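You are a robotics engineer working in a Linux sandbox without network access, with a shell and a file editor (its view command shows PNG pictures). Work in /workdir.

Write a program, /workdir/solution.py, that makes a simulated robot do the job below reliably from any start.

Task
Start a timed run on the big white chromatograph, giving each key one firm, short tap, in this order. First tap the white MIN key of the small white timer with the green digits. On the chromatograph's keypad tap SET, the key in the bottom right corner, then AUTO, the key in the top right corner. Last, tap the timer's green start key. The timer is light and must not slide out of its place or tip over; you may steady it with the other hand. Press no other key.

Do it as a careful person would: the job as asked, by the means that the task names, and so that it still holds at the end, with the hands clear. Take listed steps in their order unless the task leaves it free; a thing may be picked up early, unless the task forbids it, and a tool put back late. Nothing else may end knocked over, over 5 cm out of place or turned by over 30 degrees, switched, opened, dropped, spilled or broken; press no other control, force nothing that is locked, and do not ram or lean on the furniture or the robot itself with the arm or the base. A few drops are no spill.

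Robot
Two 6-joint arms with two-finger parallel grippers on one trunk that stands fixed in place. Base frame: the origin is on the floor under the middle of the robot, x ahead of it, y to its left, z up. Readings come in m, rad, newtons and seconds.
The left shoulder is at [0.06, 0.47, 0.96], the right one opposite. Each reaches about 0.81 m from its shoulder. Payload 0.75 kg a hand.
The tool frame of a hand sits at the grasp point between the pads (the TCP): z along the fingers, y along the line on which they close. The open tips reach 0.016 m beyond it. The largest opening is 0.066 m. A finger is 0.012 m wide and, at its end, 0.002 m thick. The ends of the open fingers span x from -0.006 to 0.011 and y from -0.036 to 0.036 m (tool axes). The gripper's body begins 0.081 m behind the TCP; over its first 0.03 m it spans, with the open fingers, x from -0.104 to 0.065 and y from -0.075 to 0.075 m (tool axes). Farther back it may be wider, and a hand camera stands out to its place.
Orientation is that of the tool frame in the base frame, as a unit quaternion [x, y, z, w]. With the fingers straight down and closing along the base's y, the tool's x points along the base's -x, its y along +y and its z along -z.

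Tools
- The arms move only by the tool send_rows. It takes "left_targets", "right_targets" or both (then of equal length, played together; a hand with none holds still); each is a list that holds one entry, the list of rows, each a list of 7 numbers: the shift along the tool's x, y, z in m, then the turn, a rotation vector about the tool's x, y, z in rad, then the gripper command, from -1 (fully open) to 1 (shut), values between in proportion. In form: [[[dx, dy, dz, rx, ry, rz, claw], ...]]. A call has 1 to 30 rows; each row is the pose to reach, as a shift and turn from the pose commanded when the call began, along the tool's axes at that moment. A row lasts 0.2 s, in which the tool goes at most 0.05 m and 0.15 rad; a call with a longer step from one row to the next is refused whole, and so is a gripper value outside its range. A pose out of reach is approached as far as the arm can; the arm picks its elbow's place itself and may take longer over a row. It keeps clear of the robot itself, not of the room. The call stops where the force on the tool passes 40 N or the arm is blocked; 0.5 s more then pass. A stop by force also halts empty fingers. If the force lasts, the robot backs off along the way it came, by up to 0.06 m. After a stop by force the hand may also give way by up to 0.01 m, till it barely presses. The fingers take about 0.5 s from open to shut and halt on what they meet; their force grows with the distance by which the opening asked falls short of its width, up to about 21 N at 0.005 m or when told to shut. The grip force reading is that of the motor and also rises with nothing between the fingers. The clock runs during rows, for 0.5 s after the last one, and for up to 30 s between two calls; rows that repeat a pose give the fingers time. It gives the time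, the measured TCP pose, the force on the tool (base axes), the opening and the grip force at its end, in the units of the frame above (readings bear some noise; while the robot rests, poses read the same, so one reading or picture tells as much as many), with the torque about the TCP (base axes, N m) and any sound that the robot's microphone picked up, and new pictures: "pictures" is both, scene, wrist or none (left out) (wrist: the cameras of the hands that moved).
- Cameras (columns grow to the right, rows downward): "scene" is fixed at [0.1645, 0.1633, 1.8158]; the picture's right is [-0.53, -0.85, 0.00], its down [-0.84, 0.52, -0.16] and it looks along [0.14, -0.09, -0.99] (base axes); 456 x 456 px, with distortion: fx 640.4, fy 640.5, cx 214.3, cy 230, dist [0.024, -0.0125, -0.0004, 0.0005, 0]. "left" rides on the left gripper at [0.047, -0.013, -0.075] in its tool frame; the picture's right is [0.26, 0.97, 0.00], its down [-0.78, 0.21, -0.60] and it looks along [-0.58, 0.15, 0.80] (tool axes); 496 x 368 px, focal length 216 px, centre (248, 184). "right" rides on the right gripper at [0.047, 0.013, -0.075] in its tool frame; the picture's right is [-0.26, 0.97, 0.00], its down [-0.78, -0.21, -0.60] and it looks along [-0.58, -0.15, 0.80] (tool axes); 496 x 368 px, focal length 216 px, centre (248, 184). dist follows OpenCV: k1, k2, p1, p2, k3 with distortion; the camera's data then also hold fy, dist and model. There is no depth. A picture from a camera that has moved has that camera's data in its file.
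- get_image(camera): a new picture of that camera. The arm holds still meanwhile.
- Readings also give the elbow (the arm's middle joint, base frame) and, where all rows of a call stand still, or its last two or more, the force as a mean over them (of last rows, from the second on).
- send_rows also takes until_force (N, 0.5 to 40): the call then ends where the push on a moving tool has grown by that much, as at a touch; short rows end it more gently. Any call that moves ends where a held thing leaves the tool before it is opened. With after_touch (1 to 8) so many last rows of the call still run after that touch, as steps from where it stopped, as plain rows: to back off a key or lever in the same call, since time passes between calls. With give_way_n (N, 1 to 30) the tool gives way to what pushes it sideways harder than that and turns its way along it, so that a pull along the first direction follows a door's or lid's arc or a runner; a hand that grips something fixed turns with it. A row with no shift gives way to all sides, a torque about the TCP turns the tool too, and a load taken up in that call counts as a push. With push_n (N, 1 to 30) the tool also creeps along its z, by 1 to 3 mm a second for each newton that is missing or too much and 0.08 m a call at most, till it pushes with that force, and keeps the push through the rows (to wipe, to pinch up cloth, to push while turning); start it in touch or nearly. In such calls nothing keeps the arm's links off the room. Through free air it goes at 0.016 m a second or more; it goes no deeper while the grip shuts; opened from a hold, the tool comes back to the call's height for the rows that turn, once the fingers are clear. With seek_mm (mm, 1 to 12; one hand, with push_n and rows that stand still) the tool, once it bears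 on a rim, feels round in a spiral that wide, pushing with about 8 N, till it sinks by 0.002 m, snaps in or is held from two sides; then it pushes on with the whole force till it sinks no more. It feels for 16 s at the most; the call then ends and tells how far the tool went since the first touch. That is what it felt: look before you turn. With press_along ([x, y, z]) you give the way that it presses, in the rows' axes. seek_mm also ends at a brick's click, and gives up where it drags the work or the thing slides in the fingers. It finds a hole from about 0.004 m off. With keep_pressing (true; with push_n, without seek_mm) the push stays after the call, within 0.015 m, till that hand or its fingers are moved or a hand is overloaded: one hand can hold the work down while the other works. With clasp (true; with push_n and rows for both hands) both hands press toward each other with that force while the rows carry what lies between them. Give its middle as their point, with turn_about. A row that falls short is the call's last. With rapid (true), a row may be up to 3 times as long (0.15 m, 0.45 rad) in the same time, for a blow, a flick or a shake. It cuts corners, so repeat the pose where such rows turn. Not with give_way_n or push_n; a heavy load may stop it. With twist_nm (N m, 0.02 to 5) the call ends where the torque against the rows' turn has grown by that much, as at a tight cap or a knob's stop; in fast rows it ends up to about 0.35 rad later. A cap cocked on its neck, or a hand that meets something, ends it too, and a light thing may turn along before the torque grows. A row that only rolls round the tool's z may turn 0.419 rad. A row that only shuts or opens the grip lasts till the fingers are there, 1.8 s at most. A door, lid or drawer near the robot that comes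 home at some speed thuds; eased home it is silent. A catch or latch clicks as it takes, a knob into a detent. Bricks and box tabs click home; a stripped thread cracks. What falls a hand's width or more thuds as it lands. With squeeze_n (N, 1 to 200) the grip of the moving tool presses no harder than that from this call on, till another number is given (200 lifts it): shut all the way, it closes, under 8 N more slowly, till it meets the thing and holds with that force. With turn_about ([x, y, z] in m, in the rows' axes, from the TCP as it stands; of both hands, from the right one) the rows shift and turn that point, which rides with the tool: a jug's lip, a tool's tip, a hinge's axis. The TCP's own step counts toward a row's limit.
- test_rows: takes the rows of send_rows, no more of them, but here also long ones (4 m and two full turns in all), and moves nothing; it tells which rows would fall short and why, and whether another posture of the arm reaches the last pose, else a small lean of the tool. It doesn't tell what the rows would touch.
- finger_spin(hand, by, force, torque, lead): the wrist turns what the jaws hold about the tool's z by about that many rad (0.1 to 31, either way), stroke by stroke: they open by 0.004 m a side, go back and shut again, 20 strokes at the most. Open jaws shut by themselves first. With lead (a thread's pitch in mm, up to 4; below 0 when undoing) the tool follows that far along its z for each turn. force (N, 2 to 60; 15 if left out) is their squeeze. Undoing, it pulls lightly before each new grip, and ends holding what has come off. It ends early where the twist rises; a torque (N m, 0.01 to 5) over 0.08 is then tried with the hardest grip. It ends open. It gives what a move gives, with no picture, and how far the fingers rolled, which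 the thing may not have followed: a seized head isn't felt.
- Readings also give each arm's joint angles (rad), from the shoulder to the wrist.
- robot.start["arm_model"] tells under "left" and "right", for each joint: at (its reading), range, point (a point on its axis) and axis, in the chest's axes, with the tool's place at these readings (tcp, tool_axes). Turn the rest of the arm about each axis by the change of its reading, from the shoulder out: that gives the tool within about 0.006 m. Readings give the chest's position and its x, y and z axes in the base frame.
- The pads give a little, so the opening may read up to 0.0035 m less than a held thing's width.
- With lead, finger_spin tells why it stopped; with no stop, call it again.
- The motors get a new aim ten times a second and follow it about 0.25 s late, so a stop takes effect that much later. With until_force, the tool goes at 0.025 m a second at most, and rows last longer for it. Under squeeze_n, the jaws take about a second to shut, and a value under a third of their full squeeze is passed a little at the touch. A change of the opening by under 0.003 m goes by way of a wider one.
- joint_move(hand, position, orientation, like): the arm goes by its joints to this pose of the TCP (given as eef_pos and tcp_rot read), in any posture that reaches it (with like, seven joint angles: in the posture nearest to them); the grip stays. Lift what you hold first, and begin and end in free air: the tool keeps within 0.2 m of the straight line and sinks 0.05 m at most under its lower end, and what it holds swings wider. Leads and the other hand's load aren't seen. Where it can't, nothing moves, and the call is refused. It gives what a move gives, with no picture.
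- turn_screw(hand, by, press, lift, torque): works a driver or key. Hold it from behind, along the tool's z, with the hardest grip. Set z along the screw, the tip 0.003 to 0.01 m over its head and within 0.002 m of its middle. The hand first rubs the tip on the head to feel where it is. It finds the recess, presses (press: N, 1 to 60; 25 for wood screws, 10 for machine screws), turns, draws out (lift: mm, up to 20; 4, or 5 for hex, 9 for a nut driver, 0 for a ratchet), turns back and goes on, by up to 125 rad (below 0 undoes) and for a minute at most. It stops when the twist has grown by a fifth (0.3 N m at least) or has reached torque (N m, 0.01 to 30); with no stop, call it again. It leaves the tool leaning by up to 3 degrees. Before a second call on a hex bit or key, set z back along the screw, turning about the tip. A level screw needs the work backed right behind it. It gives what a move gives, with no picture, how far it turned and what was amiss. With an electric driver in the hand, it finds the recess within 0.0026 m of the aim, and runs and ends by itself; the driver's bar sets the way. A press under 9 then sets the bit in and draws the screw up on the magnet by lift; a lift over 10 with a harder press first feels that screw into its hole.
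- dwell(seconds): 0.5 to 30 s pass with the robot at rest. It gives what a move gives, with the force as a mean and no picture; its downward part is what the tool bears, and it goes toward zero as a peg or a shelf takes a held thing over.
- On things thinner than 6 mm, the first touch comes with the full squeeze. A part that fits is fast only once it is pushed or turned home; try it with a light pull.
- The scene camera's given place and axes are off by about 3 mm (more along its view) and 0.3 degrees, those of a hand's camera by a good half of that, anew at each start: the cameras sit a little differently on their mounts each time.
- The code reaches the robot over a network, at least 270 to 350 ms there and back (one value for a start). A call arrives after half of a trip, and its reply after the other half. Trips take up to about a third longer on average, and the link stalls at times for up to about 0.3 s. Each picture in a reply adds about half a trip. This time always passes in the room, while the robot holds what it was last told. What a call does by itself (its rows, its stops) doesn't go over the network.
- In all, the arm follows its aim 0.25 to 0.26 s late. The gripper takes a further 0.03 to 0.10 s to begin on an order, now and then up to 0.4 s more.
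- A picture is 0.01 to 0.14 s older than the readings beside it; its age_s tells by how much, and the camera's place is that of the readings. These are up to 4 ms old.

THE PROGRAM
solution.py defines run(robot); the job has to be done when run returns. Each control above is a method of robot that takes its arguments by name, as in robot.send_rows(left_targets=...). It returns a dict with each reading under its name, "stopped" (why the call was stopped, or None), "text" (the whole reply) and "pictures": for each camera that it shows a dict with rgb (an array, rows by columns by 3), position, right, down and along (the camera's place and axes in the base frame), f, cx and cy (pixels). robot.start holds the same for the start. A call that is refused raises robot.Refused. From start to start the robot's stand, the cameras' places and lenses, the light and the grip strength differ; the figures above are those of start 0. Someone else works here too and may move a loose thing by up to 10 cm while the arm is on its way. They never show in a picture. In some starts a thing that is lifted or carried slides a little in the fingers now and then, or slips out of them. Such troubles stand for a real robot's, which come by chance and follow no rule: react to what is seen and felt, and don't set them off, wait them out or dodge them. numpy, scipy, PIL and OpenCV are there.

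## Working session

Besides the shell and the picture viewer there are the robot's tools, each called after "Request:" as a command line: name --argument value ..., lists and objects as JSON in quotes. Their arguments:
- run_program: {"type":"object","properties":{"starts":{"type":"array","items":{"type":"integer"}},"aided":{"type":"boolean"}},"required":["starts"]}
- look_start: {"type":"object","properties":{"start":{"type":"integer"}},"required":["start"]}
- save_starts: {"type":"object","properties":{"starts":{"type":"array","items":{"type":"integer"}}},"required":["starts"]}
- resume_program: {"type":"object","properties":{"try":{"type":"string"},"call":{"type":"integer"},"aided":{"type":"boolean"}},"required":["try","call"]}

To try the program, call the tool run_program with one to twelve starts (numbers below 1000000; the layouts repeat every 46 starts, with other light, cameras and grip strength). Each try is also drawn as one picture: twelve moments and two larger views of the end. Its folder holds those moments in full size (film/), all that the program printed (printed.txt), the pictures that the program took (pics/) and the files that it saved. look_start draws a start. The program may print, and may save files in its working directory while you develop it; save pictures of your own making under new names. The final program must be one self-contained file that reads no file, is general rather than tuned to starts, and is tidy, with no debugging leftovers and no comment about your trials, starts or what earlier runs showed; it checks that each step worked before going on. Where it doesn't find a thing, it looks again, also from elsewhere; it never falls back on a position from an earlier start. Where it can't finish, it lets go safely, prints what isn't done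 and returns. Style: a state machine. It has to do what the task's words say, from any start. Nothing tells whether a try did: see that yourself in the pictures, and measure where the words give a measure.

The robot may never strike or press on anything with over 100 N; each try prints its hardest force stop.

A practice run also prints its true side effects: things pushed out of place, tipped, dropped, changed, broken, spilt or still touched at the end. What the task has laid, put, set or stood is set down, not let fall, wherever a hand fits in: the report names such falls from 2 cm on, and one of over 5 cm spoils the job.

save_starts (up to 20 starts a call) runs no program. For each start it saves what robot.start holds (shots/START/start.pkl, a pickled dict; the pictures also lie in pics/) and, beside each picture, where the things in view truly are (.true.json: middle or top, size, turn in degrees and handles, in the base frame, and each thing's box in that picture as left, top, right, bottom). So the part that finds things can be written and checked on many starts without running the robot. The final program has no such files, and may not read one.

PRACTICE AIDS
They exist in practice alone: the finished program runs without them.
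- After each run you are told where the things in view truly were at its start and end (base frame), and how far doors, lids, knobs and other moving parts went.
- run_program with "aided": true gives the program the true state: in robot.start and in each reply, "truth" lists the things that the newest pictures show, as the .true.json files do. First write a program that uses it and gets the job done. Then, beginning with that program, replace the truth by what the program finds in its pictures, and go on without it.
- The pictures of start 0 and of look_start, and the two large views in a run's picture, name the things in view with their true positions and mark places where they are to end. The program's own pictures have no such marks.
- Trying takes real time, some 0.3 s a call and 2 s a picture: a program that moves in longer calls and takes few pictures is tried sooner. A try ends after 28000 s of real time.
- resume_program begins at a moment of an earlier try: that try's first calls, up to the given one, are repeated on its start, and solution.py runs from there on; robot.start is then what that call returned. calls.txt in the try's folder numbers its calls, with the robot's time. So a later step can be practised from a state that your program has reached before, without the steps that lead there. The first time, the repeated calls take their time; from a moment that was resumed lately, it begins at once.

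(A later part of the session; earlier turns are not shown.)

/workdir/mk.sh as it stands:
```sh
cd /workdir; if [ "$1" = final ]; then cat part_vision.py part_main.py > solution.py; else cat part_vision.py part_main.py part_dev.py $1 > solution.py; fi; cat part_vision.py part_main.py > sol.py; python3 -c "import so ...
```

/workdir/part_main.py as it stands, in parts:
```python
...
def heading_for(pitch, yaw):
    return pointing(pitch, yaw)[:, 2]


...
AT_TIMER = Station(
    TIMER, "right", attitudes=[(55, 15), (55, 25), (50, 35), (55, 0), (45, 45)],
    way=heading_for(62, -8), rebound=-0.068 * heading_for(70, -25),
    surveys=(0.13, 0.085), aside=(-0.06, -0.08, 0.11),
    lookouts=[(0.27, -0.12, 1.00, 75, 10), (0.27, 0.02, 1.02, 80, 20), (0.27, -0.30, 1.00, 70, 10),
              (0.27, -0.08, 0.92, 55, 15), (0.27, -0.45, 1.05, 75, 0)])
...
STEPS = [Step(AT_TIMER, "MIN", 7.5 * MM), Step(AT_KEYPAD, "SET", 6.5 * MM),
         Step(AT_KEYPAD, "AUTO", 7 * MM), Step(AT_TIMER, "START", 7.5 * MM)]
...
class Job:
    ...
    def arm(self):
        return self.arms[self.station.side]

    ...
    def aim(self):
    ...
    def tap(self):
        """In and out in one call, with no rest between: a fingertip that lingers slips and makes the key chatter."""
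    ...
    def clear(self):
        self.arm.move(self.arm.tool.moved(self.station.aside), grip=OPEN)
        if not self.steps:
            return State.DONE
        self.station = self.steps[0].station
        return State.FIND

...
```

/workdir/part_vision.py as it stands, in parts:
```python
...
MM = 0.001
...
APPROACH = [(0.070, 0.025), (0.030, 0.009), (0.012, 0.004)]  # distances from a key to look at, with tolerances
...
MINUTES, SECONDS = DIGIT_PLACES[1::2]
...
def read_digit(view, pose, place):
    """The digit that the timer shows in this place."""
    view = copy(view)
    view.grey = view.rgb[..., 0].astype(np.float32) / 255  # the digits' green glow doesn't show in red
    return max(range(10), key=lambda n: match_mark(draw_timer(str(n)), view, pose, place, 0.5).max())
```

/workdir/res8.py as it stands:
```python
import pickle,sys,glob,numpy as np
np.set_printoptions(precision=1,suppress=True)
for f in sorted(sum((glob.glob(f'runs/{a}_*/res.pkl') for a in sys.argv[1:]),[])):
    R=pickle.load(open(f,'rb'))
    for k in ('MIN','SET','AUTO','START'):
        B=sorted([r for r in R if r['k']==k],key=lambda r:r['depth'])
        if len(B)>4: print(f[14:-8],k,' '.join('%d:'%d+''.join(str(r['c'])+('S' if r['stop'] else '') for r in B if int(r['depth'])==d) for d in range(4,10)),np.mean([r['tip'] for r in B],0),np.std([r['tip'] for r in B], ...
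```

Request:
run_program --starts '[20,22,24]' --aided true

```text
start 20: the program ran to its end; ended at 776 s after 334 calls; force stops 0; side effects: none; picture: runs/020_start20/film.png
truly, at the start (base frame, m): timer min key middle [0.501, -0.05, 0.738], slid to -0.0 (shut 0.0, open 0.002); set key on the white chromatograph middle [0.432, 0.138, 0.837], slid to -0.0 (shut 0.0, open 0.002); auto key on the white chromatograph middle [0.432, 0.138, 1.017], slid to -0.0 (shut 0.0, open 0.002); timer start key middle [0.501, -0.08, 0.738], slid to -0.0 (shut 0.0, open 0.002); start key on the white chromatograph middle [0.432, 0.23, 1.017], slid to -0.0 (shut 0.0, open 0.002); stop key on the white chromatograph middle [0.432, 0.184, 1.017], slid to -0.0 (shut 0.0, open 0.002); heat key on the white chromatograph middle [0.432, 0.23, 0.981], slid to -0.0 (shut 0.0, open 0.002); cool key on the white chromatograph middle [0.432, 0.184, 0.981], slid to -0.0 (shut 0.0, open 0.002); ignite key on the white chromatograph middle [0.432, 0.138, 0.981], slid to -0.0 (shut 0.0, open 0.002); seven key on the white chromatograph middle [0.432, 0.23, 0.945], slid to -0.0 (shut 0.0, open 0.002); eight key on the white chromatograph middle [0.432, 0.184, 0.945], slid to -0.0 (shut 0.0, open 0.002); nine key on the white chromatograph middle [0.432, 0.138, 0.945], slid to -0.0 (shut 0.0, open 0.002); wash vial middle [0.505, 0.15, 1.223], turned -91.0 degrees; four key on the white chromatograph middle [0.432, 0.23, 0.909], slid to -0.0 (shut 0.0, open 0.002); five key on the white chromatograph middle [0.432, 0.184, 0.909], slid to -0.0 (shut 0.0, open 0.002); six key on the white chromatograph middle [0.432, 0.138, 0.909], slid to -0.0 (shut 0.0, open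 0.002)
truly, at the end (base frame, m): timer min key middle [0.503, -0.049, 0.738], slid to -0.0 (shut 0.0, open 0.002); set key on the white chromatograph middle [0.432, 0.138, 0.837], slid to -0.0 (shut 0.0, open 0.002); auto key on the white chromatograph middle [0.432, 0.138, 1.017], slid to -0.0 (shut 0.0, open 0.002); timer start key middle [0.502, -0.079, 0.738], slid to -0.0 (shut 0.0, open 0.002); stop key on the white chromatograph middle [0.432, 0.184, 1.017], slid to -0.0 (shut 0.0, open 0.002); cool key on the white chromatograph middle [0.432, 0.184, 0.981], slid to -0.0 (shut 0.0, open 0.002); start key on the white chromatograph middle [0.432, 0.23, 1.017], slid to -0.0 (shut 0.0, open 0.002); heat key on the white chromatograph middle [0.432, 0.23, 0.981], slid to -0.0 (shut 0.0, open 0.002); ignite key on the white chromatograph middle [0.432, 0.138, 0.981], slid to -0.0 (shut 0.0, open 0.002); eight key on the white chromatograph middle [0.432, 0.184, 0.945], slid to -0.0 (shut 0.0, open 0.002); seven key on the white chromatograph middle [0.432, 0.23, 0.945], slid to -0.0 (shut 0.0, open 0.002); nine key on the white chromatograph middle [0.432, 0.138, 0.945], slid to -0.0 (shut 0.0, open 0.002); five key on the white chromatograph middle [0.432, 0.184, 0.909], slid to -0.0 (shut 0.0, open 0.002); four key on the white chromatograph middle [0.432, 0.23, 0.909], slid to -0.0 (shut 0.0, open 0.002); six key on the white chromatograph middle [0.432, 0.138, 0.909], slid to -0.0 (shut 0.0, open 0.002); two key on the white chromatograph middle [0.432, 0.184, 0.873], slid to -0.0 (shut 0.0, open 0.002)
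truly, parts that move: timer min key slides from 0 (shut) to 2 (open) mm: -0 at the start, -0 to -0 on the way, -0 at the end; set key on the white chromatograph slides from 0 (shut) to 2 (open) mm: -0 at the start, -0 to -0 on the way, -0 at the end; auto key on the white chromatograph slides from 0 (shut) to 2 (open) mm: -0 at the start, -0 to -0 on the way, -0 at the end; timer start key slides from 0 (shut) to 2 (open) mm: -0 at the start, -0 to -0 on the way, -0 at the end; start key on the white chromatograph slides from 0 (shut) to 2 (open) mm: -0 at the start, -0 to -0 on the way, -0 at the end; stop key on the white chromatograph slides from 0 (shut) to 2 (open) mm: -0 at the start, -0 to -0 on the way, -0 at the end; heat key on the white chromatograph slides from 0 (shut) to 2 (open) mm: -0 at the start, -0 to -0 on the way, -0 at the end; cool key on the white chromatograph slides from 0 (shut) to 2 (open) mm: -0 at the start, -0 to -0 on the way, -0 at the end
0 MIN:1 1 T 1 MIN:1 2 T 2 MIN:1 3 T 3 START:1 2 8 6 T 2 START:1 2 F SET:2 T AUTO:0 F SET:1 T AUTO:0 F SET:1 T AUTO:1 T SET:1 T AUTO:1 T SET:1 T

start 22: the program ran to its end; ended at 751 s after 331 calls; force stops 0; side effects: none; picture: runs/020_start22/film.png
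truly, at the start (base frame, m): timer min key middle [0.551, -0.05, 0.738], slid to -0.0 (shut 0.0, open 0.002); set key on the white chromatograph middle [0.482, 0.138, 0.837], slid to -0.0 (shut 0.0, open 0.002); auto key on the white chromatograph middle [0.482, 0.138, 1.017], slid to -0.0 (shut 0.0, open 0.002); timer start key middle [0.551, -0.08, 0.738], slid to -0.0 (shut 0.0, open 0.002); stop key on the white chromatograph middle [0.482, 0.184, 1.017], slid to -0.0 (shut 0.0, open 0.002); start key on the white chromatograph middle [0.482, 0.23, 1.017], slid to -0.0 (shut 0.0, open 0.002); cool key on the white chromatograph middle [0.482, 0.184, 0.981], slid to -0.0 (shut 0.0, open 0.002); ignite key on the white chromatograph middle [0.482, 0.138, 0.981], slid to -0.0 (shut 0.0, open 0.002); heat key on the white chromatograph middle [0.482, 0.23, 0.981], slid to -0.0 (shut 0.0, open 0.002); eight key on the white chromatograph middle [0.482, 0.184, 0.945], slid to -0.0 (shut 0.0, open 0.002); nine key on the white chromatograph middle [0.482, 0.138, 0.945], slid to -0.0 (shut 0.0, open 0.002); seven key on the white chromatograph middle [0.482, 0.23, 0.945], slid to -0.0 (shut 0.0, open 0.002); wash vial middle [0.555, 0.15, 1.223], turned -91.0 degrees; five key on the white chromatograph middle [0.482, 0.184, 0.909], slid to -0.0 (shut 0.0, open 0.002); six key on the white chromatograph middle [0.482, 0.138, 0.909], slid to -0.0 (shut 0.0, open 0.002); four key on the white chromatograph middle [0.482, 0.23, 0.909], slid to -0.0 (shut 0.0, open 0.002)
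truly, at the end (base frame, m): timer min key middle [0.552, -0.05, 0.738], slid to -0.0 (shut 0.0, open 0.002); set key on the white chromatograph middle [0.482, 0.138, 0.837], slid to -0.0 (shut 0.0, open 0.002); auto key on the white chromatograph middle [0.482, 0.138, 1.017], slid to -0.0 (shut 0.0, open 0.002); timer start key middle [0.552, -0.08, 0.738], slid to -0.0 (shut 0.0, open 0.002); stop key on the white chromatograph middle [0.482, 0.184, 1.017], slid to -0.0 (shut 0.0, open 0.002); start key on the white chromatograph middle [0.482, 0.23, 1.017], slid to -0.0 (shut 0.0, open 0.002); cool key on the white chromatograph middle [0.482, 0.184, 0.981], slid to -0.0 (shut 0.0, open 0.002); heat key on the white chromatograph middle [0.482, 0.23, 0.981], slid to -0.0 (shut 0.0, open 0.002); eight key on the white chromatograph middle [0.482, 0.184, 0.945], slid to -0.0 (shut 0.0, open 0.002); seven key on the white chromatograph middle [0.482, 0.23, 0.945], slid to -0.0 (shut 0.0, open 0.002); ignite key on the white chromatograph middle [0.482, 0.138, 0.981], slid to -0.0 (shut 0.0, open 0.002); nine key on the white chromatograph middle [0.482, 0.138, 0.945], slid to -0.0 (shut 0.0, open 0.002); five key on the white chromatograph middle [0.482, 0.184, 0.909], slid to -0.0 (shut 0.0, open 0.002); four key on the white chromatograph middle [0.482, 0.23, 0.909], slid to -0.0 (shut 0.0, open 0.002); six key on the white chromatograph middle [0.482, 0.138, 0.909], slid to -0.0 (shut 0.0, open 0.002); two key on the white chromatograph middle [0.482, 0.184, 0.873], slid to -0.0 (shut 0.0, open 0.002)
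truly, parts that move: timer min key slides from 0 (shut) to 2 (open) mm: -0 at the start, -0 to -0 on the way, -0 at the end; set key on the white chromatograph slides from 0 (shut) to 2 (open) mm: -0 at the start, -0 to -0 on the way, -0 at the end; auto key on the white chromatograph slides from 0 (shut) to 2 (open) mm: -0 at the start, -0 to -0 on the way, -0 at the end; timer start key slides from 0 (shut) to 2 (open) mm: -0 at the start, -0 to -0 on the way, -0 at the end; stop key on the white chromatograph slides from 0 (shut) to 2 (open) mm: -0 at the start, -0 to -0 on the way, -0 at the end; start key on the white chromatograph slides from 0 (shut) to 2 (open) mm: -0 at the start, -0 to -0 on the way, -0 at the end; cool key on the white chromatograph slides from 0 (shut) to 2 (open) mm: -0 at the start, -0 to -0 on the way, -0 at the end; ignite key on the white chromatograph slides from 0 (shut) to 2 (open) mm: -0 at the start, -0 to -0 on the way, -0 at the end
The MIN key bounced: the timer went from 1 to 3 minutes.
0 MIN:1 1 T 1 MIN:1 3 T 3 MIN:1 4 T 4 START:1 3 8 6 T 3 START:1 3 F SET:1 T AUTO:1 T SET:1 T AUTO:1 T SET:1 T AUTO:1 T SET:1 T AUTO:1 T SET:1 T

start 24: the program ran to its end; ended at 732 s after 331 calls; force stops 0; side effects: none; picture: runs/020_start24/film.png
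truly, at the start (base frame, m): timer min key middle [0.551, -0.05, 0.738], slid to -0.0 (shut 0.0, open 0.002); set key on the white chromatograph middle [0.482, 0.138, 0.837], slid to -0.0 (shut 0.0, open 0.002); auto key on the white chromatograph middle [0.482, 0.138, 1.017], slid to -0.0 (shut 0.0, open 0.002); timer start key middle [0.551, -0.08, 0.738], slid to -0.0 (shut 0.0, open 0.002); stop key on the white chromatograph middle [0.482, 0.184, 1.017], slid to -0.0 (shut 0.0, open 0.002); start key on the white chromatograph middle [0.482, 0.23, 1.017], slid to -0.0 (shut 0.0, open 0.002); cool key on the white chromatograph middle [0.482, 0.184, 0.981], slid to -0.0 (shut 0.0, open 0.002); heat key on the white chromatograph middle [0.482, 0.23, 0.981], slid to -0.0 (shut 0.0, open 0.002); ignite key on the white chromatograph middle [0.482, 0.138, 0.981], slid to -0.0 (shut 0.0, open 0.002); eight key on the white chromatograph middle [0.482, 0.184, 0.945], slid to -0.0 (shut 0.0, open 0.002); seven key on the white chromatograph middle [0.482, 0.23, 0.945], slid to -0.0 (shut 0.0, open 0.002); nine key on the white chromatograph middle [0.482, 0.138, 0.945], slid to -0.0 (shut 0.0, open 0.002); five key on the white chromatograph middle [0.482, 0.184, 0.909], slid to -0.0 (shut 0.0, open 0.002); four key on the white chromatograph middle [0.482, 0.23, 0.909], slid to -0.0 (shut 0.0, open 0.002); wash vial middle [0.555, 0.15, 1.223], turned -91.0 degrees; six key on the white chromatograph middle [0.482, 0.138, 0.909], slid to -0.0 (shut 0.0, open 0.002)
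truly, at the end (base frame, m): timer min key middle [0.553, -0.049, 0.738], slid to -0.0 (shut 0.0, open 0.002); set key on the white chromatograph middle [0.482, 0.138, 0.837], slid to -0.0 (shut 0.0, open 0.002); auto key on the white chromatograph middle [0.482, 0.138, 1.017], slid to -0.0 (shut 0.0, open 0.002); timer start key middle [0.552, -0.079, 0.738], slid to -0.0 (shut 0.0, open 0.002); cool key on the white chromatograph middle [0.482, 0.184, 0.981], slid to -0.0 (shut 0.0, open 0.002); stop key on the white chromatograph middle [0.482, 0.184, 1.017], slid to -0.0 (shut 0.0, open 0.002); heat key on the white chromatograph middle [0.482, 0.23, 0.981], slid to -0.0 (shut 0.0, open 0.002); start key on the white chromatograph middle [0.482, 0.23, 1.017], slid to -0.0 (shut 0.0, open 0.002); eight key on the white chromatograph middle [0.482, 0.184, 0.945], slid to -0.0 (shut 0.0, open 0.002); ignite key on the white chromatograph middle [0.482, 0.138, 0.981], slid to -0.0 (shut 0.0, open 0.002); seven key on the white chromatograph middle [0.482, 0.23, 0.945], slid to -0.0 (shut 0.0, open 0.002); nine key on the white chromatograph middle [0.482, 0.138, 0.945], slid to -0.0 (shut 0.0, open 0.002); five key on the white chromatograph middle [0.482, 0.184, 0.909], slid to -0.0 (shut 0.0, open 0.002); four key on the white chromatograph middle [0.482, 0.23, 0.909], slid to -0.0 (shut 0.0, open 0.002); six key on the white chromatograph middle [0.482, 0.138, 0.909], slid to -0.0 (shut 0.0, open 0.002); two key on the white chromatograph middle [0.482, 0.184, 0.873], slid to -0.0 (shut 0.0, open 0.002)
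truly, parts that move: timer min key slides from 0 (shut) to 2 (open) mm: -0 at the start, -0 to -0 on the way, -0 at the end; set key on the white chromatograph slides from 0 (shut) to 2 (open) mm: -0 at the start, -0 to -0 on the way, -0 at the end; auto key on the white chromatograph slides from 0 (shut) to 2 (open) mm: -0 at the start, -0 to -0 on the way, -0 at the end; timer start key slides from 0 (shut) to 2 (open) mm: -0 at the start, -0 to -0 on the way, -0 at the end; stop key on the white chromatograph slides from 0 (shut) to 2 (open) mm: -0 at the start, -0 to -0 on the way, -0 at the end; start key on the white chromatograph slides from 0 (shut) to 2 (open) mm: -0 at the start, -0 to -0 on the way, -0 at the end; cool key on the white chromatograph slides from 0 (shut) to 2 (open) mm: -0 at the start, -0 to -0 on the way, -0 at the end; heat key on the white chromatograph slides from 0 (shut) to 2 (open) mm: -0 at the start, -0 to -0 on the way, -0 at the end
0 MIN:1 1 T 1 MIN:1 2 T 2 MIN:1 3 T 3 START:1 2 8 6 T 2 START:1 2 F SET:1 T AUTO:1 T SET:1 T AUTO:1 T SET:0 F AUTO:0 F SET:1 T AUTO:0 F SET:0 F
```

```bash
cd /workdir && python3 res8.py 020
```

```text
20 SET 4:11 5:111111111211 6:12211 7:11111112 8:111 9: [ -0.3   0.4 -11.7] [0.7 1.3 0.8]
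20 AUTO 4: 5:001000001 6:111111111 7:11111111111 8:1 9: [  0.2   2.1 -11.8] [0.6 0.8 0.8]
22 SET 4:11 5:00101011111 6:11011111 7:1111111 8:11 9: [  0.9   1.1 -11.5] [0.5 0.4 0.4]
22 AUTO 4:0000 5:001001 6:0111111 7:11111111111 8:11 9: [  1.6   0.9 -11.6] [0.5 0.5 0.5]
24 SET 4:0001 5:01111101 6:111111 7:1111111 8:11111 9: [  0.7   1.4 -11.9] [0.5 0.7 0.4]
24 AUTO 4:0000 5:0000000 6:101011 7:111111 8:1111111 9: [  0.4   0.6 -11.7] [0.5 0.4 0.4]
```

```bash
cd /workdir && cat > x9.py <<'EOF'

def _hook(j,r):
    rng=np.random.default_rng(int(abs(r.start['pictures']['scene']['position'][0])*1e6))
    j.steps=[STEPS[0]]*92
    res=[];tap=j.tap;aim=j.aim;P={}
    def am():
        P.update(way=rng.uniform(56,70),wy=rng.uniform(-20,5),depth=rng.uniform(7.5,11),step=rng.uniform(4,9),ow=rng.uniform(58,78),oy=rng.uniform(-35,0),ol=rng.uniform(58,76))
        j.station=AT_TIMER._replace(way=heading_for(P['way'],P['wy']),rebound=-P['ol']*MM*heading_for(P['ow'],P['oy']))
        j.steps=[s._replace(station=j.station,depth=P['depth']*MM) for s in j.steps];globals()['PRESS_STEP']=P['step']*MM
        return aim()
    def tp():
        out=tap();o=r.log[-1][2]
        res.append(dict(P=dict(P),c=(o.get('heard') or '').count('click'),stop=o['stopped']));del r.log[20:-1];return out
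    def tk():
        res[-1].update(d=read_digit(j.arm.view,j.panel,MINUTES),at=([t for t in r.log[-1][2].get('truth') or [] if t['name']=='timer min key'] or [{}])[0].get('centre'));_pk.dump(res,open('res.pkl','wb'));r.short.clear();return True
    j.tap=tp;j.tap_took=tk;j.aim=am;del APPROACH[0]
EOF
sh mk.sh x9.py
```

```text
(no output)
```

Request:
run_program --starts '[22,10,17,25,26,27]' --aided true

```text
start 22: the program ran to its end; ended at 776 s after 388 calls; force stops 5, the hardest at 40 N; side effects: none; picture: runs/021_start22/film.png
truly, at the start (base frame, m): timer min key middle [0.551, -0.05, 0.738], slid to -0.0 (shut 0.0, open 0.002); set key on the white chromatograph middle [0.482, 0.138, 0.837], slid to -0.0 (shut 0.0, open 0.002); auto key on the white chromatograph middle [0.482, 0.138, 1.017], slid to -0.0 (shut 0.0, open 0.002); timer start key middle [0.551, -0.08, 0.738], slid to -0.0 (shut 0.0, open 0.002); stop key on the white chromatograph middle [0.482, 0.184, 1.017], slid to -0.0 (shut 0.0, open 0.002); start key on the white chromatograph middle [0.482, 0.23, 1.017], slid to -0.0 (shut 0.0, open 0.002); cool key on the white chromatograph middle [0.482, 0.184, 0.981], slid to -0.0 (shut 0.0, open 0.002); ignite key on the white chromatograph middle [0.482, 0.138, 0.981], slid to -0.0 (shut 0.0, open 0.002); heat key on the white chromatograph middle [0.482, 0.23, 0.981], slid to -0.0 (shut 0.0, open 0.002); eight key on the white chromatograph middle [0.482, 0.184, 0.945], slid to -0.0 (shut 0.0, open 0.002); nine key on the white chromatograph middle [0.482, 0.138, 0.945], slid to -0.0 (shut 0.0, open 0.002); seven key on the white chromatograph middle [0.482, 0.23, 0.945], slid to -0.0 (shut 0.0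, open 0.002); wash vial middle [0.555, 0.15, 1.223], turned -91.0 degrees; five key on the white chromatograph middle [0.482, 0.184, 0.909], slid to -0.0 (shut 0.0, open 0.002); six key on the white chromatograph middle [0.482, 0.138, 0.909], slid to -0.0 (shut 0.0, open 0.002); four key on the white chromatograph middle [0.482, 0.23, 0.909], slid to -0.0 (shut 0.0, open 0.002)
truly, at the end (base frame, m): timer min key middle [0.567, -0.035, 0.738], slid to -0.0 (shut 0.0, open 0.002); set key on the white chromatograph middle [0.482, 0.138, 0.837], slid to -0.0 (shut 0.0, open 0.002); auto key on the white chromatograph middle [0.482, 0.138, 1.017], slid to -0.0 (shut 0.0, open 0.002); timer start key middle [0.562, -0.064, 0.738], slid to -0.0 (shut 0.0, open 0.002); stop key on the white chromatograph middle [0.482, 0.184, 1.017], slid to -0.0 (shut 0.0, open 0.002); start key on the white chromatograph middle [0.482, 0.23, 1.017], slid to -0.0 (shut 0.0, open 0.002); cool key on the white chromatograph middle [0.482, 0.184, 0.981], slid to -0.0 (shut 0.0, open 0.002); ignite key on the white chromatograph middle [0.482, 0.138, 0.981], slid to -0.0 (shut 0.0, open 0.002); heat key on the white chromatograph middle [0.482, 0.23, 0.981], slid to -0.0 (shut 0.0, open 0.002); timer clear key middle [0.556, -0.094, 0.738], slid to -0.0 (shut 0.0, open 0.002); eight key on the white chromatograph middle [0.482, 0.184, 0.945], slid to -0.0 (shut 0.0, open 0.002); nine key on the white chromatograph middle [0.482, 0.138, 0.945], slid to -0.0 (shut 0.0, open 0.002); seven key on the white chromatograph middle [0.482, 0.23, 0.945], slid to -0.0 (shut 0.0, open 0.002); bench timer middle [0.585, -0.069, 0.737], turned -101.0 degrees; wash vial middle [0.555, 0.15, 1.223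], turned -91.0 degrees; five key on the white chromatograph middle [0.482, 0.184, 0.909], slid to -0.0 (shut 0.0, open 0.002)
truly, parts that move: timer min key slides from 0 (shut) to 2 (open) mm: -0 at the start, -0 to 1.3 on the way, -0 at the end; set key on the white chromatograph slides from 0 (shut) to 2 (open) mm: -0 at the start, -0 to -0 on the way, -0 at the end; auto key on the white chromatograph slides from 0 (shut) to 2 (open) mm: -0 at the start, -0 to -0 on the way, -0 at the end; timer start key slides from 0 (shut) to 2 (open) mm: -0 at the start, -0 to -0 on the way, -0 at the end; stop key on the white chromatograph slides from 0 (shut) to 2 (open) mm: -0 at the start, -0 to -0 on the way, -0 at the end; start key on the white chromatograph slides from 0 (shut) to 2 (open) mm: -0 at the start, -0 to -0 on the way, -0 at the end; cool key on the white chromatograph slides from 0 (shut) to 2 (open) mm: -0 at the start, -0 to -0 on the way, -0 at the end; ignite key on the white chromatograph slides from 0 (shut) to 2 (open) mm: -0 at the start, -0 to -0 on the way, -0 at the end

start 10: the program ran to its end; ended at 771 s after 380 calls; force stops 2, the hardest at 40 N; side effects: none; picture: runs/021_start10/film.png
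truly, at the start (base frame, m): timer min key middle [0.551, -0.05, 0.738], slid to -0.0 (shut 0.0, open 0.002); set key on the white chromatograph middle [0.482, 0.138, 0.837], slid to -0.0 (shut 0.0, open 0.002); auto key on the white chromatograph middle [0.482, 0.138, 1.017], slid to -0.0 (shut 0.0, open 0.002); timer start key middle [0.551, -0.08, 0.738], slid to -0.0 (shut 0.0, open 0.002); stop key on the white chromatograph middle [0.482, 0.184, 1.017], slid to -0.0 (shut 0.0, open 0.002); start key on the white chromatograph middle [0.482, 0.23, 1.017], slid to -0.0 (shut 0.0, open 0.002); cool key on the white chromatograph middle [0.482, 0.184, 0.981], slid to -0.0 (shut 0.0, open 0.002); heat key on the white chromatograph middle [0.482, 0.23, 0.981], slid to -0.0 (shut 0.0, open 0.002); ignite key on the white chromatograph middle [0.482, 0.138, 0.981], slid to -0.0 (shut 0.0, open 0.002); eight key on the white chromatograph middle [0.482, 0.184, 0.945], slid to -0.0 (shut 0.0, open 0.002); seven key on the white chromatograph middle [0.482, 0.23, 0.945], slid to -0.0 (shut 0.0, open 0.002); nine key on the white chromatograph middle [0.482, 0.138, 0.945], slid to -0.0 (shut 0.0, open 0.002); wash vial middle [0.555, 0.15, 1.223], turned -91.0 degrees; five key on the white chromatograph middle [0.482, 0.184, 0.909], slid to -0.0 (shut 0.0, open 0.002); four key on the white chromatograph middle [0.482, 0.23, 0.909], slid to -0.0 (shut 0.0, open 0.002); six key on the white chromatograph middle [0.482, 0.138, 0.909], slid to -0.0 (shut 0.0, open 0.002)
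truly, at the end (base frame, m): timer min key middle [0.572, -0.031, 0.738], slid to -0.0 (shut 0.0, open 0.002); set key on the white chromatograph middle [0.482, 0.138, 0.837], slid to -0.0 (shut 0.0, open 0.002); auto key on the white chromatograph middle [0.482, 0.138, 1.017], slid to -0.0 (shut 0.0, open 0.002); timer start key middle [0.567, -0.061, 0.738], slid to -0.0 (shut 0.0, open 0.002); stop key on the white chromatograph middle [0.482, 0.184, 1.017], slid to -0.0 (shut 0.0, open 0.002); start key on the white chromatograph middle [0.482, 0.23, 1.017], slid to -0.0 (shut 0.0, open 0.002); timer clear key middle [0.562, -0.09, 0.738], slid to -0.0 (shut 0.0, open 0.002); cool key on the white chromatograph middle [0.482, 0.184, 0.981], slid to -0.0 (shut 0.0, open 0.002); heat key on the white chromatograph middle [0.482, 0.23, 0.981], slid to -0.0 (shut 0.0, open 0.002); ignite key on the white chromatograph middle [0.482, 0.138, 0.981], slid to -0.0 (shut 0.0, open 0.002); bench timer middle [0.591, -0.065, 0.737], turned -100.0 degrees; eight key on the white chromatograph middle [0.482, 0.184, 0.945], slid to -0.0 (shut 0.0, open 0.002); seven key on the white chromatograph middle [0.482, 0.23, 0.945], slid to -0.0 (shut 0.0, open 0.002); nine key on the white chromatograph middle [0.482, 0.138, 0.945], slid to -0.0 (shut 0.0, open 0.002); six key on the white chromatograph middle [0.482, 0.138, 0.909], slid to -0.0 (shut 0.0, open 0.002); three key on the white chromatograph middle [0.482, 0.138, 0.873], slid to -0.0 (shut 0.0, open 0.002)
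truly, parts that move: timer min key slides from 0 (shut) to 2 (open) mm: -0 at the start, -0 to 1.9 on the way, -0 at the end; set key on the white chromatograph slides from 0 (shut) to 2 (open) mm: -0 at the start, -0 to -0 on the way, -0 at the end; auto key on the white chromatograph slides from 0 (shut) to 2 (open) mm: -0 at the start, -0 to -0 on the way, -0 at the end; timer start key slides from 0 (shut) to 2 (open) mm: -0 at the start, -0 to -0 on the way, -0 at the end; stop key on the white chromatograph slides from 0 (shut) to 2 (open) mm: -0 at the start, -0 to -0 on the way, -0 at the end; start key on the white chromatograph slides from 0 (shut) to 2 (open) mm: -0 at the start, -0 to -0 on the way, -0 at the end; cool key on the white chromatograph slides from 0 (shut) to 2 (open) mm: -0 at the start, -0 to -0 on the way, -0 at the end; heat key on the white chromatograph slides from 0 (shut) to 2 (open) mm: -0 at the start, -0 to -0 on the way, -0 at the end

start 17: the program ran to its end; ended at 784 s after 375 calls; force stops 2, the hardest at 40 N; side effects: none; picture: runs/021_start17/film.png
truly, at the start (base frame, m): timer min key middle [0.501, -0.05, 0.738], slid to -0.0 (shut 0.0, open 0.002); set key on the white chromatograph middle [0.432, 0.138, 0.837], slid to -0.0 (shut 0.0, open 0.002); auto key on the white chromatograph middle [0.432, 0.138, 1.017], slid to -0.0 (shut 0.0, open 0.002); timer start key middle [0.501, -0.08, 0.738], slid to -0.0 (shut 0.0, open 0.002); stop key on the white chromatograph middle [0.432, 0.184, 1.017], slid to -0.0 (shut 0.0, open 0.002); start key on the white chromatograph middle [0.432, 0.23, 1.017], slid to -0.0 (shut 0.0, open 0.002); cool key on the white chromatograph middle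 [0.432, 0.184, 0.981], slid to -0.0 (shut 0.0, open 0.002); ignite key on the white chromatograph middle [0.432, 0.138, 0.981], slid to -0.0 (shut 0.0, open 0.002); heat key on the white chromatograph middle [0.432, 0.23, 0.981], slid to -0.0 (shut 0.0, open 0.002); eight key on the white chromatograph middle [0.432, 0.184, 0.945], slid to -0.0 (shut 0.0, open 0.002); nine key on the white chromatograph middle [0.432, 0.138, 0.945], slid to -0.0 (shut 0.0, open 0.002); seven key on the white chromatograph middle [0.432, 0.23, 0.945], slid to -0.0 (shut 0.0, open 0.002); wash vial middle [0.505, 0.15, 1.223], turned -91.0 degrees; five key on the white chromatograph middle [0.432, 0.184, 0.909], slid to -0.0 (shut 0.0, open 0.002); six key on the white chromatograph middle [0.432, 0.138, 0.909], slid to -0.0 (shut 0.0, open 0.002); four key on the white chromatograph middle [0.432, 0.23, 0.909], slid to -0.0 (shut 0.0, open 0.002)
truly, at the end (base frame, m): timer min key middle [0.514, -0.044, 0.738], slid to -0.0 (shut 0.0, open 0.002); set key on the white chromatograph middle [0.432, 0.138, 0.837], slid to -0.0 (shut 0.0, open 0.002); auto key on the white chromatograph middle [0.432, 0.138, 1.017], slid to -0.0 (shut 0.0, open 0.002); timer start key middle [0.512, -0.074, 0.738], slid to -0.0 (shut 0.0, open 0.002); stop key on the white chromatograph middle [0.432, 0.184, 1.017], slid to -0.0 (shut 0.0, open 0.002); start key on the white chromatograph middle [0.432, 0.23, 1.017], slid to -0.0 (shut 0.0, open 0.002); cool key on the white chromatograph middle [0.432, 0.184, 0.981], slid to -0.0 (shut 0.0, open 0.002); ignite key on the white chromatograph middle [0.432, 0.138, 0.981], slid to -0.0 (shut 0.0, open 0.002); heat key on the white chromatograph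 middle [0.432, 0.23, 0.981], slid to -0.0 (shut 0.0, open 0.002); eight key on the white chromatograph middle [0.432, 0.184, 0.945], slid to -0.0 (shut 0.0, open 0.002); nine key on the white chromatograph middle [0.432, 0.138, 0.945], slid to -0.0 (shut 0.0, open 0.002); seven key on the white chromatograph middle [0.432, 0.23, 0.945], slid to -0.0 (shut 0.0, open 0.002); wash vial middle [0.505, 0.15, 1.223], turned -91.0 degrees; timer clear key middle [0.51, -0.104, 0.738], slid to -0.0 (shut 0.0, open 0.002); five key on the white chromatograph middle [0.432, 0.184, 0.909], slid to -0.0 (shut 0.0, open 0.002); six key on the white chromatograph middle [0.432, 0.138, 0.909], slid to -0.0 (shut 0.0, open 0.002)
truly, parts that move: timer min key slides from 0 (shut) to 2 (open) mm: -0 at the start, -0 to 1.1 on the way, -0 at the end; set key on the white chromatograph slides from 0 (shut) to 2 (open) mm: -0 at the start, -0 to -0 on the way, -0 at the end; auto key on the white chromatograph slides from 0 (shut) to 2 (open) mm: -0 at the start, -0 to -0 on the way, -0 at the end; timer start key slides from 0 (shut) to 2 (open) mm: -0 at the start, -0 to -0 on the way, -0 at the end; stop key on the white chromatograph slides from 0 (shut) to 2 (open) mm: -0 at the start, -0 to -0 on the way, -0 at the end; start key on the white chromatograph slides from 0 (shut) to 2 (open) mm: -0 at the start, -0 to -0 on the way, -0 at the end; cool key on the white chromatograph slides from 0 (shut) to 2 (open) mm: -0 at the start, -0 to -0 on the way, -0 at the end; ignite key on the white chromatograph slides from 0 (shut) to 2 (open) mm: -0 at the start, -0 to -0 on the way, -0 at the end

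start 25: the program ran to its end; ended at 750 s after 374 calls; force stops 2, the hardest at 40 N; side effects: none; picture: runs/021_start25/film.png
truly, at the start (base frame, m): timer min key middle [0.501, -0.05, 0.738], slid to -0.0 (shut 0.0, open 0.002); set key on the white chromatograph middle [0.432, 0.138, 0.837], slid to -0.0 (shut 0.0, open 0.002); auto key on the white chromatograph middle [0.432, 0.138, 1.017], slid to -0.0 (shut 0.0, open 0.002); timer start key middle [0.501, -0.08, 0.738], slid to -0.0 (shut 0.0, open 0.002); stop key on the white chromatograph middle [0.432, 0.184, 1.017], slid to -0.0 (shut 0.0, open 0.002); start key on the white chromatograph middle [0.432, 0.23, 1.017], slid to -0.0 (shut 0.0, open 0.002); cool key on the white chromatograph middle [0.432, 0.184, 0.981], slid to -0.0 (shut 0.0, open 0.002); ignite key on the white chromatograph middle [0.432, 0.138, 0.981], slid to -0.0 (shut 0.0, open 0.002); heat key on the white chromatograph middle [0.432, 0.23, 0.981], slid to -0.0 (shut 0.0, open 0.002); eight key on the white chromatograph middle [0.432, 0.184, 0.945], slid to -0.0 (shut 0.0, open 0.002); nine key on the white chromatograph middle [0.432, 0.138, 0.945], slid to -0.0 (shut 0.0, open 0.002); seven key on the white chromatograph middle [0.432, 0.23, 0.945], slid to -0.0 (shut 0.0, open 0.002); five key on the white chromatograph middle [0.432, 0.184, 0.909], slid to -0.0 (shut 0.0, open 0.002); six key on the white chromatograph middle [0.432, 0.138, 0.909], slid to -0.0 (shut 0.0, open 0.002); four key on the white chromatograph middle [0.432, 0.23, 0.909], slid to -0.0 (shut 0.0, open 0.002); two key on the white chromatograph middle [0.432, 0.184, 0.873], slid to -0.0 (shut 0.0, open 0.002)
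truly, at the end (base frame, m): timer min key middle [0.514, -0.041, 0.738], slid to -0.0 (shut 0.0, open 0.002); set key on the white chromatograph middle [0.432, 0.138, 0.837], slid to -0.0 (shut 0.0, open 0.002); auto key on the white chromatograph middle [0.432, 0.138, 1.017], slid to -0.0 (shut 0.0, open 0.002); timer start key middle [0.511, -0.071, 0.738], slid to -0.0 (shut 0.0, open 0.002); stop key on the white chromatograph middle [0.432, 0.184, 1.017], slid to -0.0 (shut 0.0, open 0.002); start key on the white chromatograph middle [0.432, 0.23, 1.017], slid to -0.0 (shut 0.0, open 0.002); cool key on the white chromatograph middle [0.432, 0.184, 0.981], slid to -0.0 (shut 0.0, open 0.002); ignite key on the white chromatograph middle [0.432, 0.138, 0.981], slid to -0.0 (shut 0.0, open 0.002); heat key on the white chromatograph middle [0.432, 0.23, 0.981], slid to -0.0 (shut 0.0, open 0.002); eight key on the white chromatograph middle [0.432, 0.184, 0.945], slid to -0.0 (shut 0.0, open 0.002); nine key on the white chromatograph middle [0.432, 0.138, 0.945], slid to -0.0 (shut 0.0, open 0.002); seven key on the white chromatograph middle [0.432, 0.23, 0.945], slid to -0.0 (shut 0.0, open 0.002); timer clear key middle [0.508, -0.101, 0.738], slid to -0.0 (shut 0.0, open 0.002); five key on the white chromatograph middle [0.432, 0.184, 0.909], slid to -0.0 (shut 0.0, open 0.002); bench timer middle [0.535, -0.073, 0.737], turned -96.0 degrees; six key on the white chromatograph middle [0.432, 0.138, 0.909], slid to -0.0 (shut 0.0, open 0.002)
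truly, parts that move: timer min key slides from 0 (shut) to 2 (open) mm: -0 at the start, -0 to 0.8 on the way, -0 at the end; set key on the white chromatograph slides from 0 (shut) to 2 (open) mm: -0 at the start, -0 to -0 on the way, -0 at the end; auto key on the white chromatograph slides from 0 (shut) to 2 (open) mm: -0 at the start, -0 to -0 on the way, -0 at the end; timer start key slides from 0 (shut) to 2 (open) mm: -0 at the start, -0 to -0 on the way, -0 at the end; stop key on the white chromatograph slides from 0 (shut) to 2 (open) mm: -0 at the start, -0 to -0 on the way, -0 at the end; start key on the white chromatograph slides from 0 (shut) to 2 (open) mm: -0 at the start, -0 to -0 on the way, -0 at the end; cool key on the white chromatograph slides from 0 (shut) to 2 (open) mm: -0 at the start, -0 to -0 on the way, -0 at the end; ignite key on the white chromatograph slides from 0 (shut) to 2 (open) mm: -0 at the start, -0 to -0 on the way, -0 at the end

start 26: the program ran to its end; ended at 762 s after 373 calls; force stops 1, the hardest at 40 N; side effects: none; picture: runs/021_start26/film.png
truly, at the start (base frame, m): timer min key middle [0.501, -0.05, 0.738], slid to -0.0 (shut 0.0, open 0.002); set key on the white chromatograph middle [0.432, 0.138, 0.837], slid to -0.0 (shut 0.0, open 0.002); auto key on the white chromatograph middle [0.432, 0.138, 1.017], slid to -0.0 (shut 0.0, open 0.002); timer start key middle [0.501, -0.08, 0.738], slid to -0.0 (shut 0.0, open 0.002); stop key on the white chromatograph middle [0.432, 0.184, 1.017], slid to -0.0 (shut 0.0, open 0.002); start key on the white chromatograph middle [0.432, 0.23, 1.017], slid to -0.0 (shut 0.0, open 0.002); cool key on the white chromatograph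 middle [0.432, 0.184, 0.981], slid to -0.0 (shut 0.0, open 0.002); heat key on the white chromatograph middle [0.432, 0.23, 0.981], slid to -0.0 (shut 0.0, open 0.002); ignite key on the white chromatograph middle [0.432, 0.138, 0.981], slid to -0.0 (shut 0.0, open 0.002); eight key on the white chromatograph middle [0.432, 0.184, 0.945], slid to -0.0 (shut 0.0, open 0.002); seven key on the white chromatograph middle [0.432, 0.23, 0.945], slid to -0.0 (shut 0.0, open 0.002); nine key on the white chromatograph middle [0.432, 0.138, 0.945], slid to -0.0 (shut 0.0, open 0.002); wash vial middle [0.505, 0.15, 1.223], turned -91.0 degrees; five key on the white chromatograph middle [0.432, 0.184, 0.909], slid to -0.0 (shut 0.0, open 0.002); four key on the white chromatograph middle [0.432, 0.23, 0.909], slid to -0.0 (shut 0.0, open 0.002); six key on the white chromatograph middle [0.432, 0.138, 0.909], slid to -0.0 (shut 0.0, open 0.002)
truly, at the end (base frame, m): timer min key middle [0.513, -0.032, 0.738], slid to -0.0 (shut 0.0, open 0.002); set key on the white chromatograph middle [0.432, 0.138, 0.837], slid to -0.0 (shut 0.0, open 0.002); auto key on the white chromatograph middle [0.432, 0.138, 1.017], slid to -0.0 (shut 0.0, open 0.002); timer start key middle [0.506, -0.061, 0.738], slid to -0.0 (shut 0.0, open 0.002); stop key on the white chromatograph middle [0.432, 0.184, 1.017], slid to -0.0 (shut 0.0, open 0.002); start key on the white chromatograph middle [0.432, 0.23, 1.017], slid to -0.0 (shut 0.0, open 0.002); cool key on the white chromatograph middle [0.432, 0.184, 0.981], slid to -0.0 (shut 0.0, open 0.002); heat key on the white chromatograph middle [0.432, 0.23, 0.981], slid to -0.0 (shut 0.0, open 0.002); ignite key on the white chromatograph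 middle [0.432, 0.138, 0.981], slid to -0.0 (shut 0.0, open 0.002); timer clear key middle [0.498, -0.09, 0.738], slid to -0.0 (shut 0.0, open 0.002); eight key on the white chromatograph middle [0.432, 0.184, 0.945], slid to -0.0 (shut 0.0, open 0.002); seven key on the white chromatograph middle [0.432, 0.23, 0.945], slid to -0.0 (shut 0.0, open 0.002); nine key on the white chromatograph middle [0.432, 0.138, 0.945], slid to -0.0 (shut 0.0, open 0.002); bench timer middle [0.529, -0.067, 0.737], turned -105.0 degrees; wash vial middle [0.505, 0.15, 1.223], turned -91.0 degrees; five key on the white chromatograph middle [0.432, 0.184, 0.909], slid to -0.0 (shut 0.0, open 0.002)
truly, parts that move: timer min key slides from 0 (shut) to 2 (open) mm: -0 at the start, -0 to 0.7 on the way, -0 at the end; set key on the white chromatograph slides from 0 (shut) to 2 (open) mm: -0 at the start, -0 to -0 on the way, -0 at the end; auto key on the white chromatograph slides from 0 (shut) to 2 (open) mm: -0 at the start, -0 to -0 on the way, -0 at the end; timer start key slides from 0 (shut) to 2 (open) mm: -0 at the start, -0 to -0 on the way, -0 at the end; stop key on the white chromatograph slides from 0 (shut) to 2 (open) mm: -0 at the start, -0 to -0 on the way, -0 at the end; start key on the white chromatograph slides from 0 (shut) to 2 (open) mm: -0 at the start, -0 to -0 on the way, -0 at the end; cool key on the white chromatograph slides from 0 (shut) to 2 (open) mm: -0 at the start, -0 to -0 on the way, -0 at the end; heat key on the white chromatograph slides from 0 (shut) to 2 (open) mm: -0 at the start, -0 to -0 on the way, -0 at the end

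start 27: the program ran to its end; ended at 802 s after 395 calls; force stops 0; side effects: none; picture: runs/021_start27/film.png
truly, at the start (base frame, m): timer min key middle [0.501, -0.05, 0.738], slid to -0.0 (shut 0.0, open 0.002); set key on the white chromatograph middle [0.432, 0.138, 0.837], slid to -0.0 (shut 0.0, open 0.002); auto key on the white chromatograph middle [0.432, 0.138, 1.017], slid to -0.0 (shut 0.0, open 0.002); timer start key middle [0.501, -0.08, 0.738], slid to -0.0 (shut 0.0, open 0.002); start key on the white chromatograph middle [0.432, 0.23, 1.017], slid to -0.0 (shut 0.0, open 0.002); stop key on the white chromatograph middle [0.432, 0.184, 1.017], slid to -0.0 (shut 0.0, open 0.002); heat key on the white chromatograph middle [0.432, 0.23, 0.981], slid to -0.0 (shut 0.0, open 0.002); cool key on the white chromatograph middle [0.432, 0.184, 0.981], slid to -0.0 (shut 0.0, open 0.002); seven key on the white chromatograph middle [0.432, 0.23, 0.945], slid to -0.0 (shut 0.0, open 0.002); ignite key on the white chromatograph middle [0.432, 0.138, 0.981], slid to -0.0 (shut 0.0, open 0.002); eight key on the white chromatograph middle [0.432, 0.184, 0.945], slid to -0.0 (shut 0.0, open 0.002); wash vial middle [0.505, 0.15, 1.223], turned -91.0 degrees; nine key on the white chromatograph middle [0.432, 0.138, 0.945], slid to -0.0 (shut 0.0, open 0.002); four key on the white chromatograph middle [0.432, 0.23, 0.909], slid to -0.0 (shut 0.0, open 0.002); sampler carousel middle [0.54, 0.185, 1.214], turned to 0.0 degrees (shut 0.0, open 360.0); five key on the white chromatograph middle [0.432, 0.184, 0.909], slid to -0.0 (shut 0.0, open 0.002)
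truly, at the end (base frame, m): timer min key middle [0.517, -0.028, 0.738], slid to -0.0 (shut 0.0, open 0.002); set key on the white chromatograph middle [0.432, 0.138, 0.837], slid to -0.0 (shut 0.0, open 0.002); auto key on the white chromatograph middle [0.432, 0.138, 1.017], slid to -0.0 (shut 0.0, open 0.002); timer start key middle [0.507, -0.056, 0.738], slid to -0.0 (shut 0.0, open 0.002); start key on the white chromatograph middle [0.432, 0.23, 1.017], slid to -0.0 (shut 0.0, open 0.002); stop key on the white chromatograph middle [0.432, 0.184, 1.017], slid to -0.0 (shut 0.0, open 0.002); heat key on the white chromatograph middle [0.432, 0.23, 0.981], slid to -0.0 (shut 0.0, open 0.002); cool key on the white chromatograph middle [0.432, 0.184, 0.981], slid to -0.0 (shut 0.0, open 0.002); seven key on the white chromatograph middle [0.432, 0.23, 0.945], slid to -0.0 (shut 0.0, open 0.002); ignite key on the white chromatograph middle [0.432, 0.138, 0.981], slid to -0.0 (shut 0.0, open 0.002); eight key on the white chromatograph middle [0.432, 0.184, 0.945], slid to -0.0 (shut 0.0, open 0.002); timer clear key middle [0.496, -0.084, 0.738], slid to -0.0 (shut 0.0, open 0.002); wash vial middle [0.505, 0.15, 1.223], turned -91.0 degrees; nine key on the white chromatograph middle [0.432, 0.138, 0.945], slid to -0.0 (shut 0.0, open 0.002); four key on the white chromatograph middle [0.432, 0.23, 0.909], slid to -0.0 (shut 0.0, open 0.002); sampler carousel middle [0.54, 0.185, 1.214], turned to 0.0 degrees (shut 0.0, open 360.0)
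truly, parts that move: timer min key slides from 0 (shut) to 2 (open) mm: -0 at the start, -0 to -0 on the way, -0 at the end; set key on the white chromatograph slides from 0 (shut) to 2 (open) mm: -0 at the start, -0 to -0 on the way, -0 at the end; auto key on the white chromatograph slides from 0 (shut) to 2 (open) mm: -0 at the start, -0 to -0 on the way, -0 at the end; timer start key slides from 0 (shut) to 2 (open) mm: -0 at the start, -0 to -0 on the way, -0 at the end; start key on the white chromatograph slides from 0 (shut) to 2 (open) mm: -0 at the start, -0 to -0 on the way, -0 at the end; stop key on the white chromatograph slides from 0 (shut) to 2 (open) mm: -0 at the start, -0 to -0 on the way, -0 at the end; heat key on the white chromatograph slides from 0 (shut) to 2 (open) mm: -0 at the start, -0 to -0 on the way, -0 at the end; cool key on the white chromatograph slides from 0 (shut) to 2 (open) mm: -0 at the start, -0 to -0 on the way, -0 at the end
```

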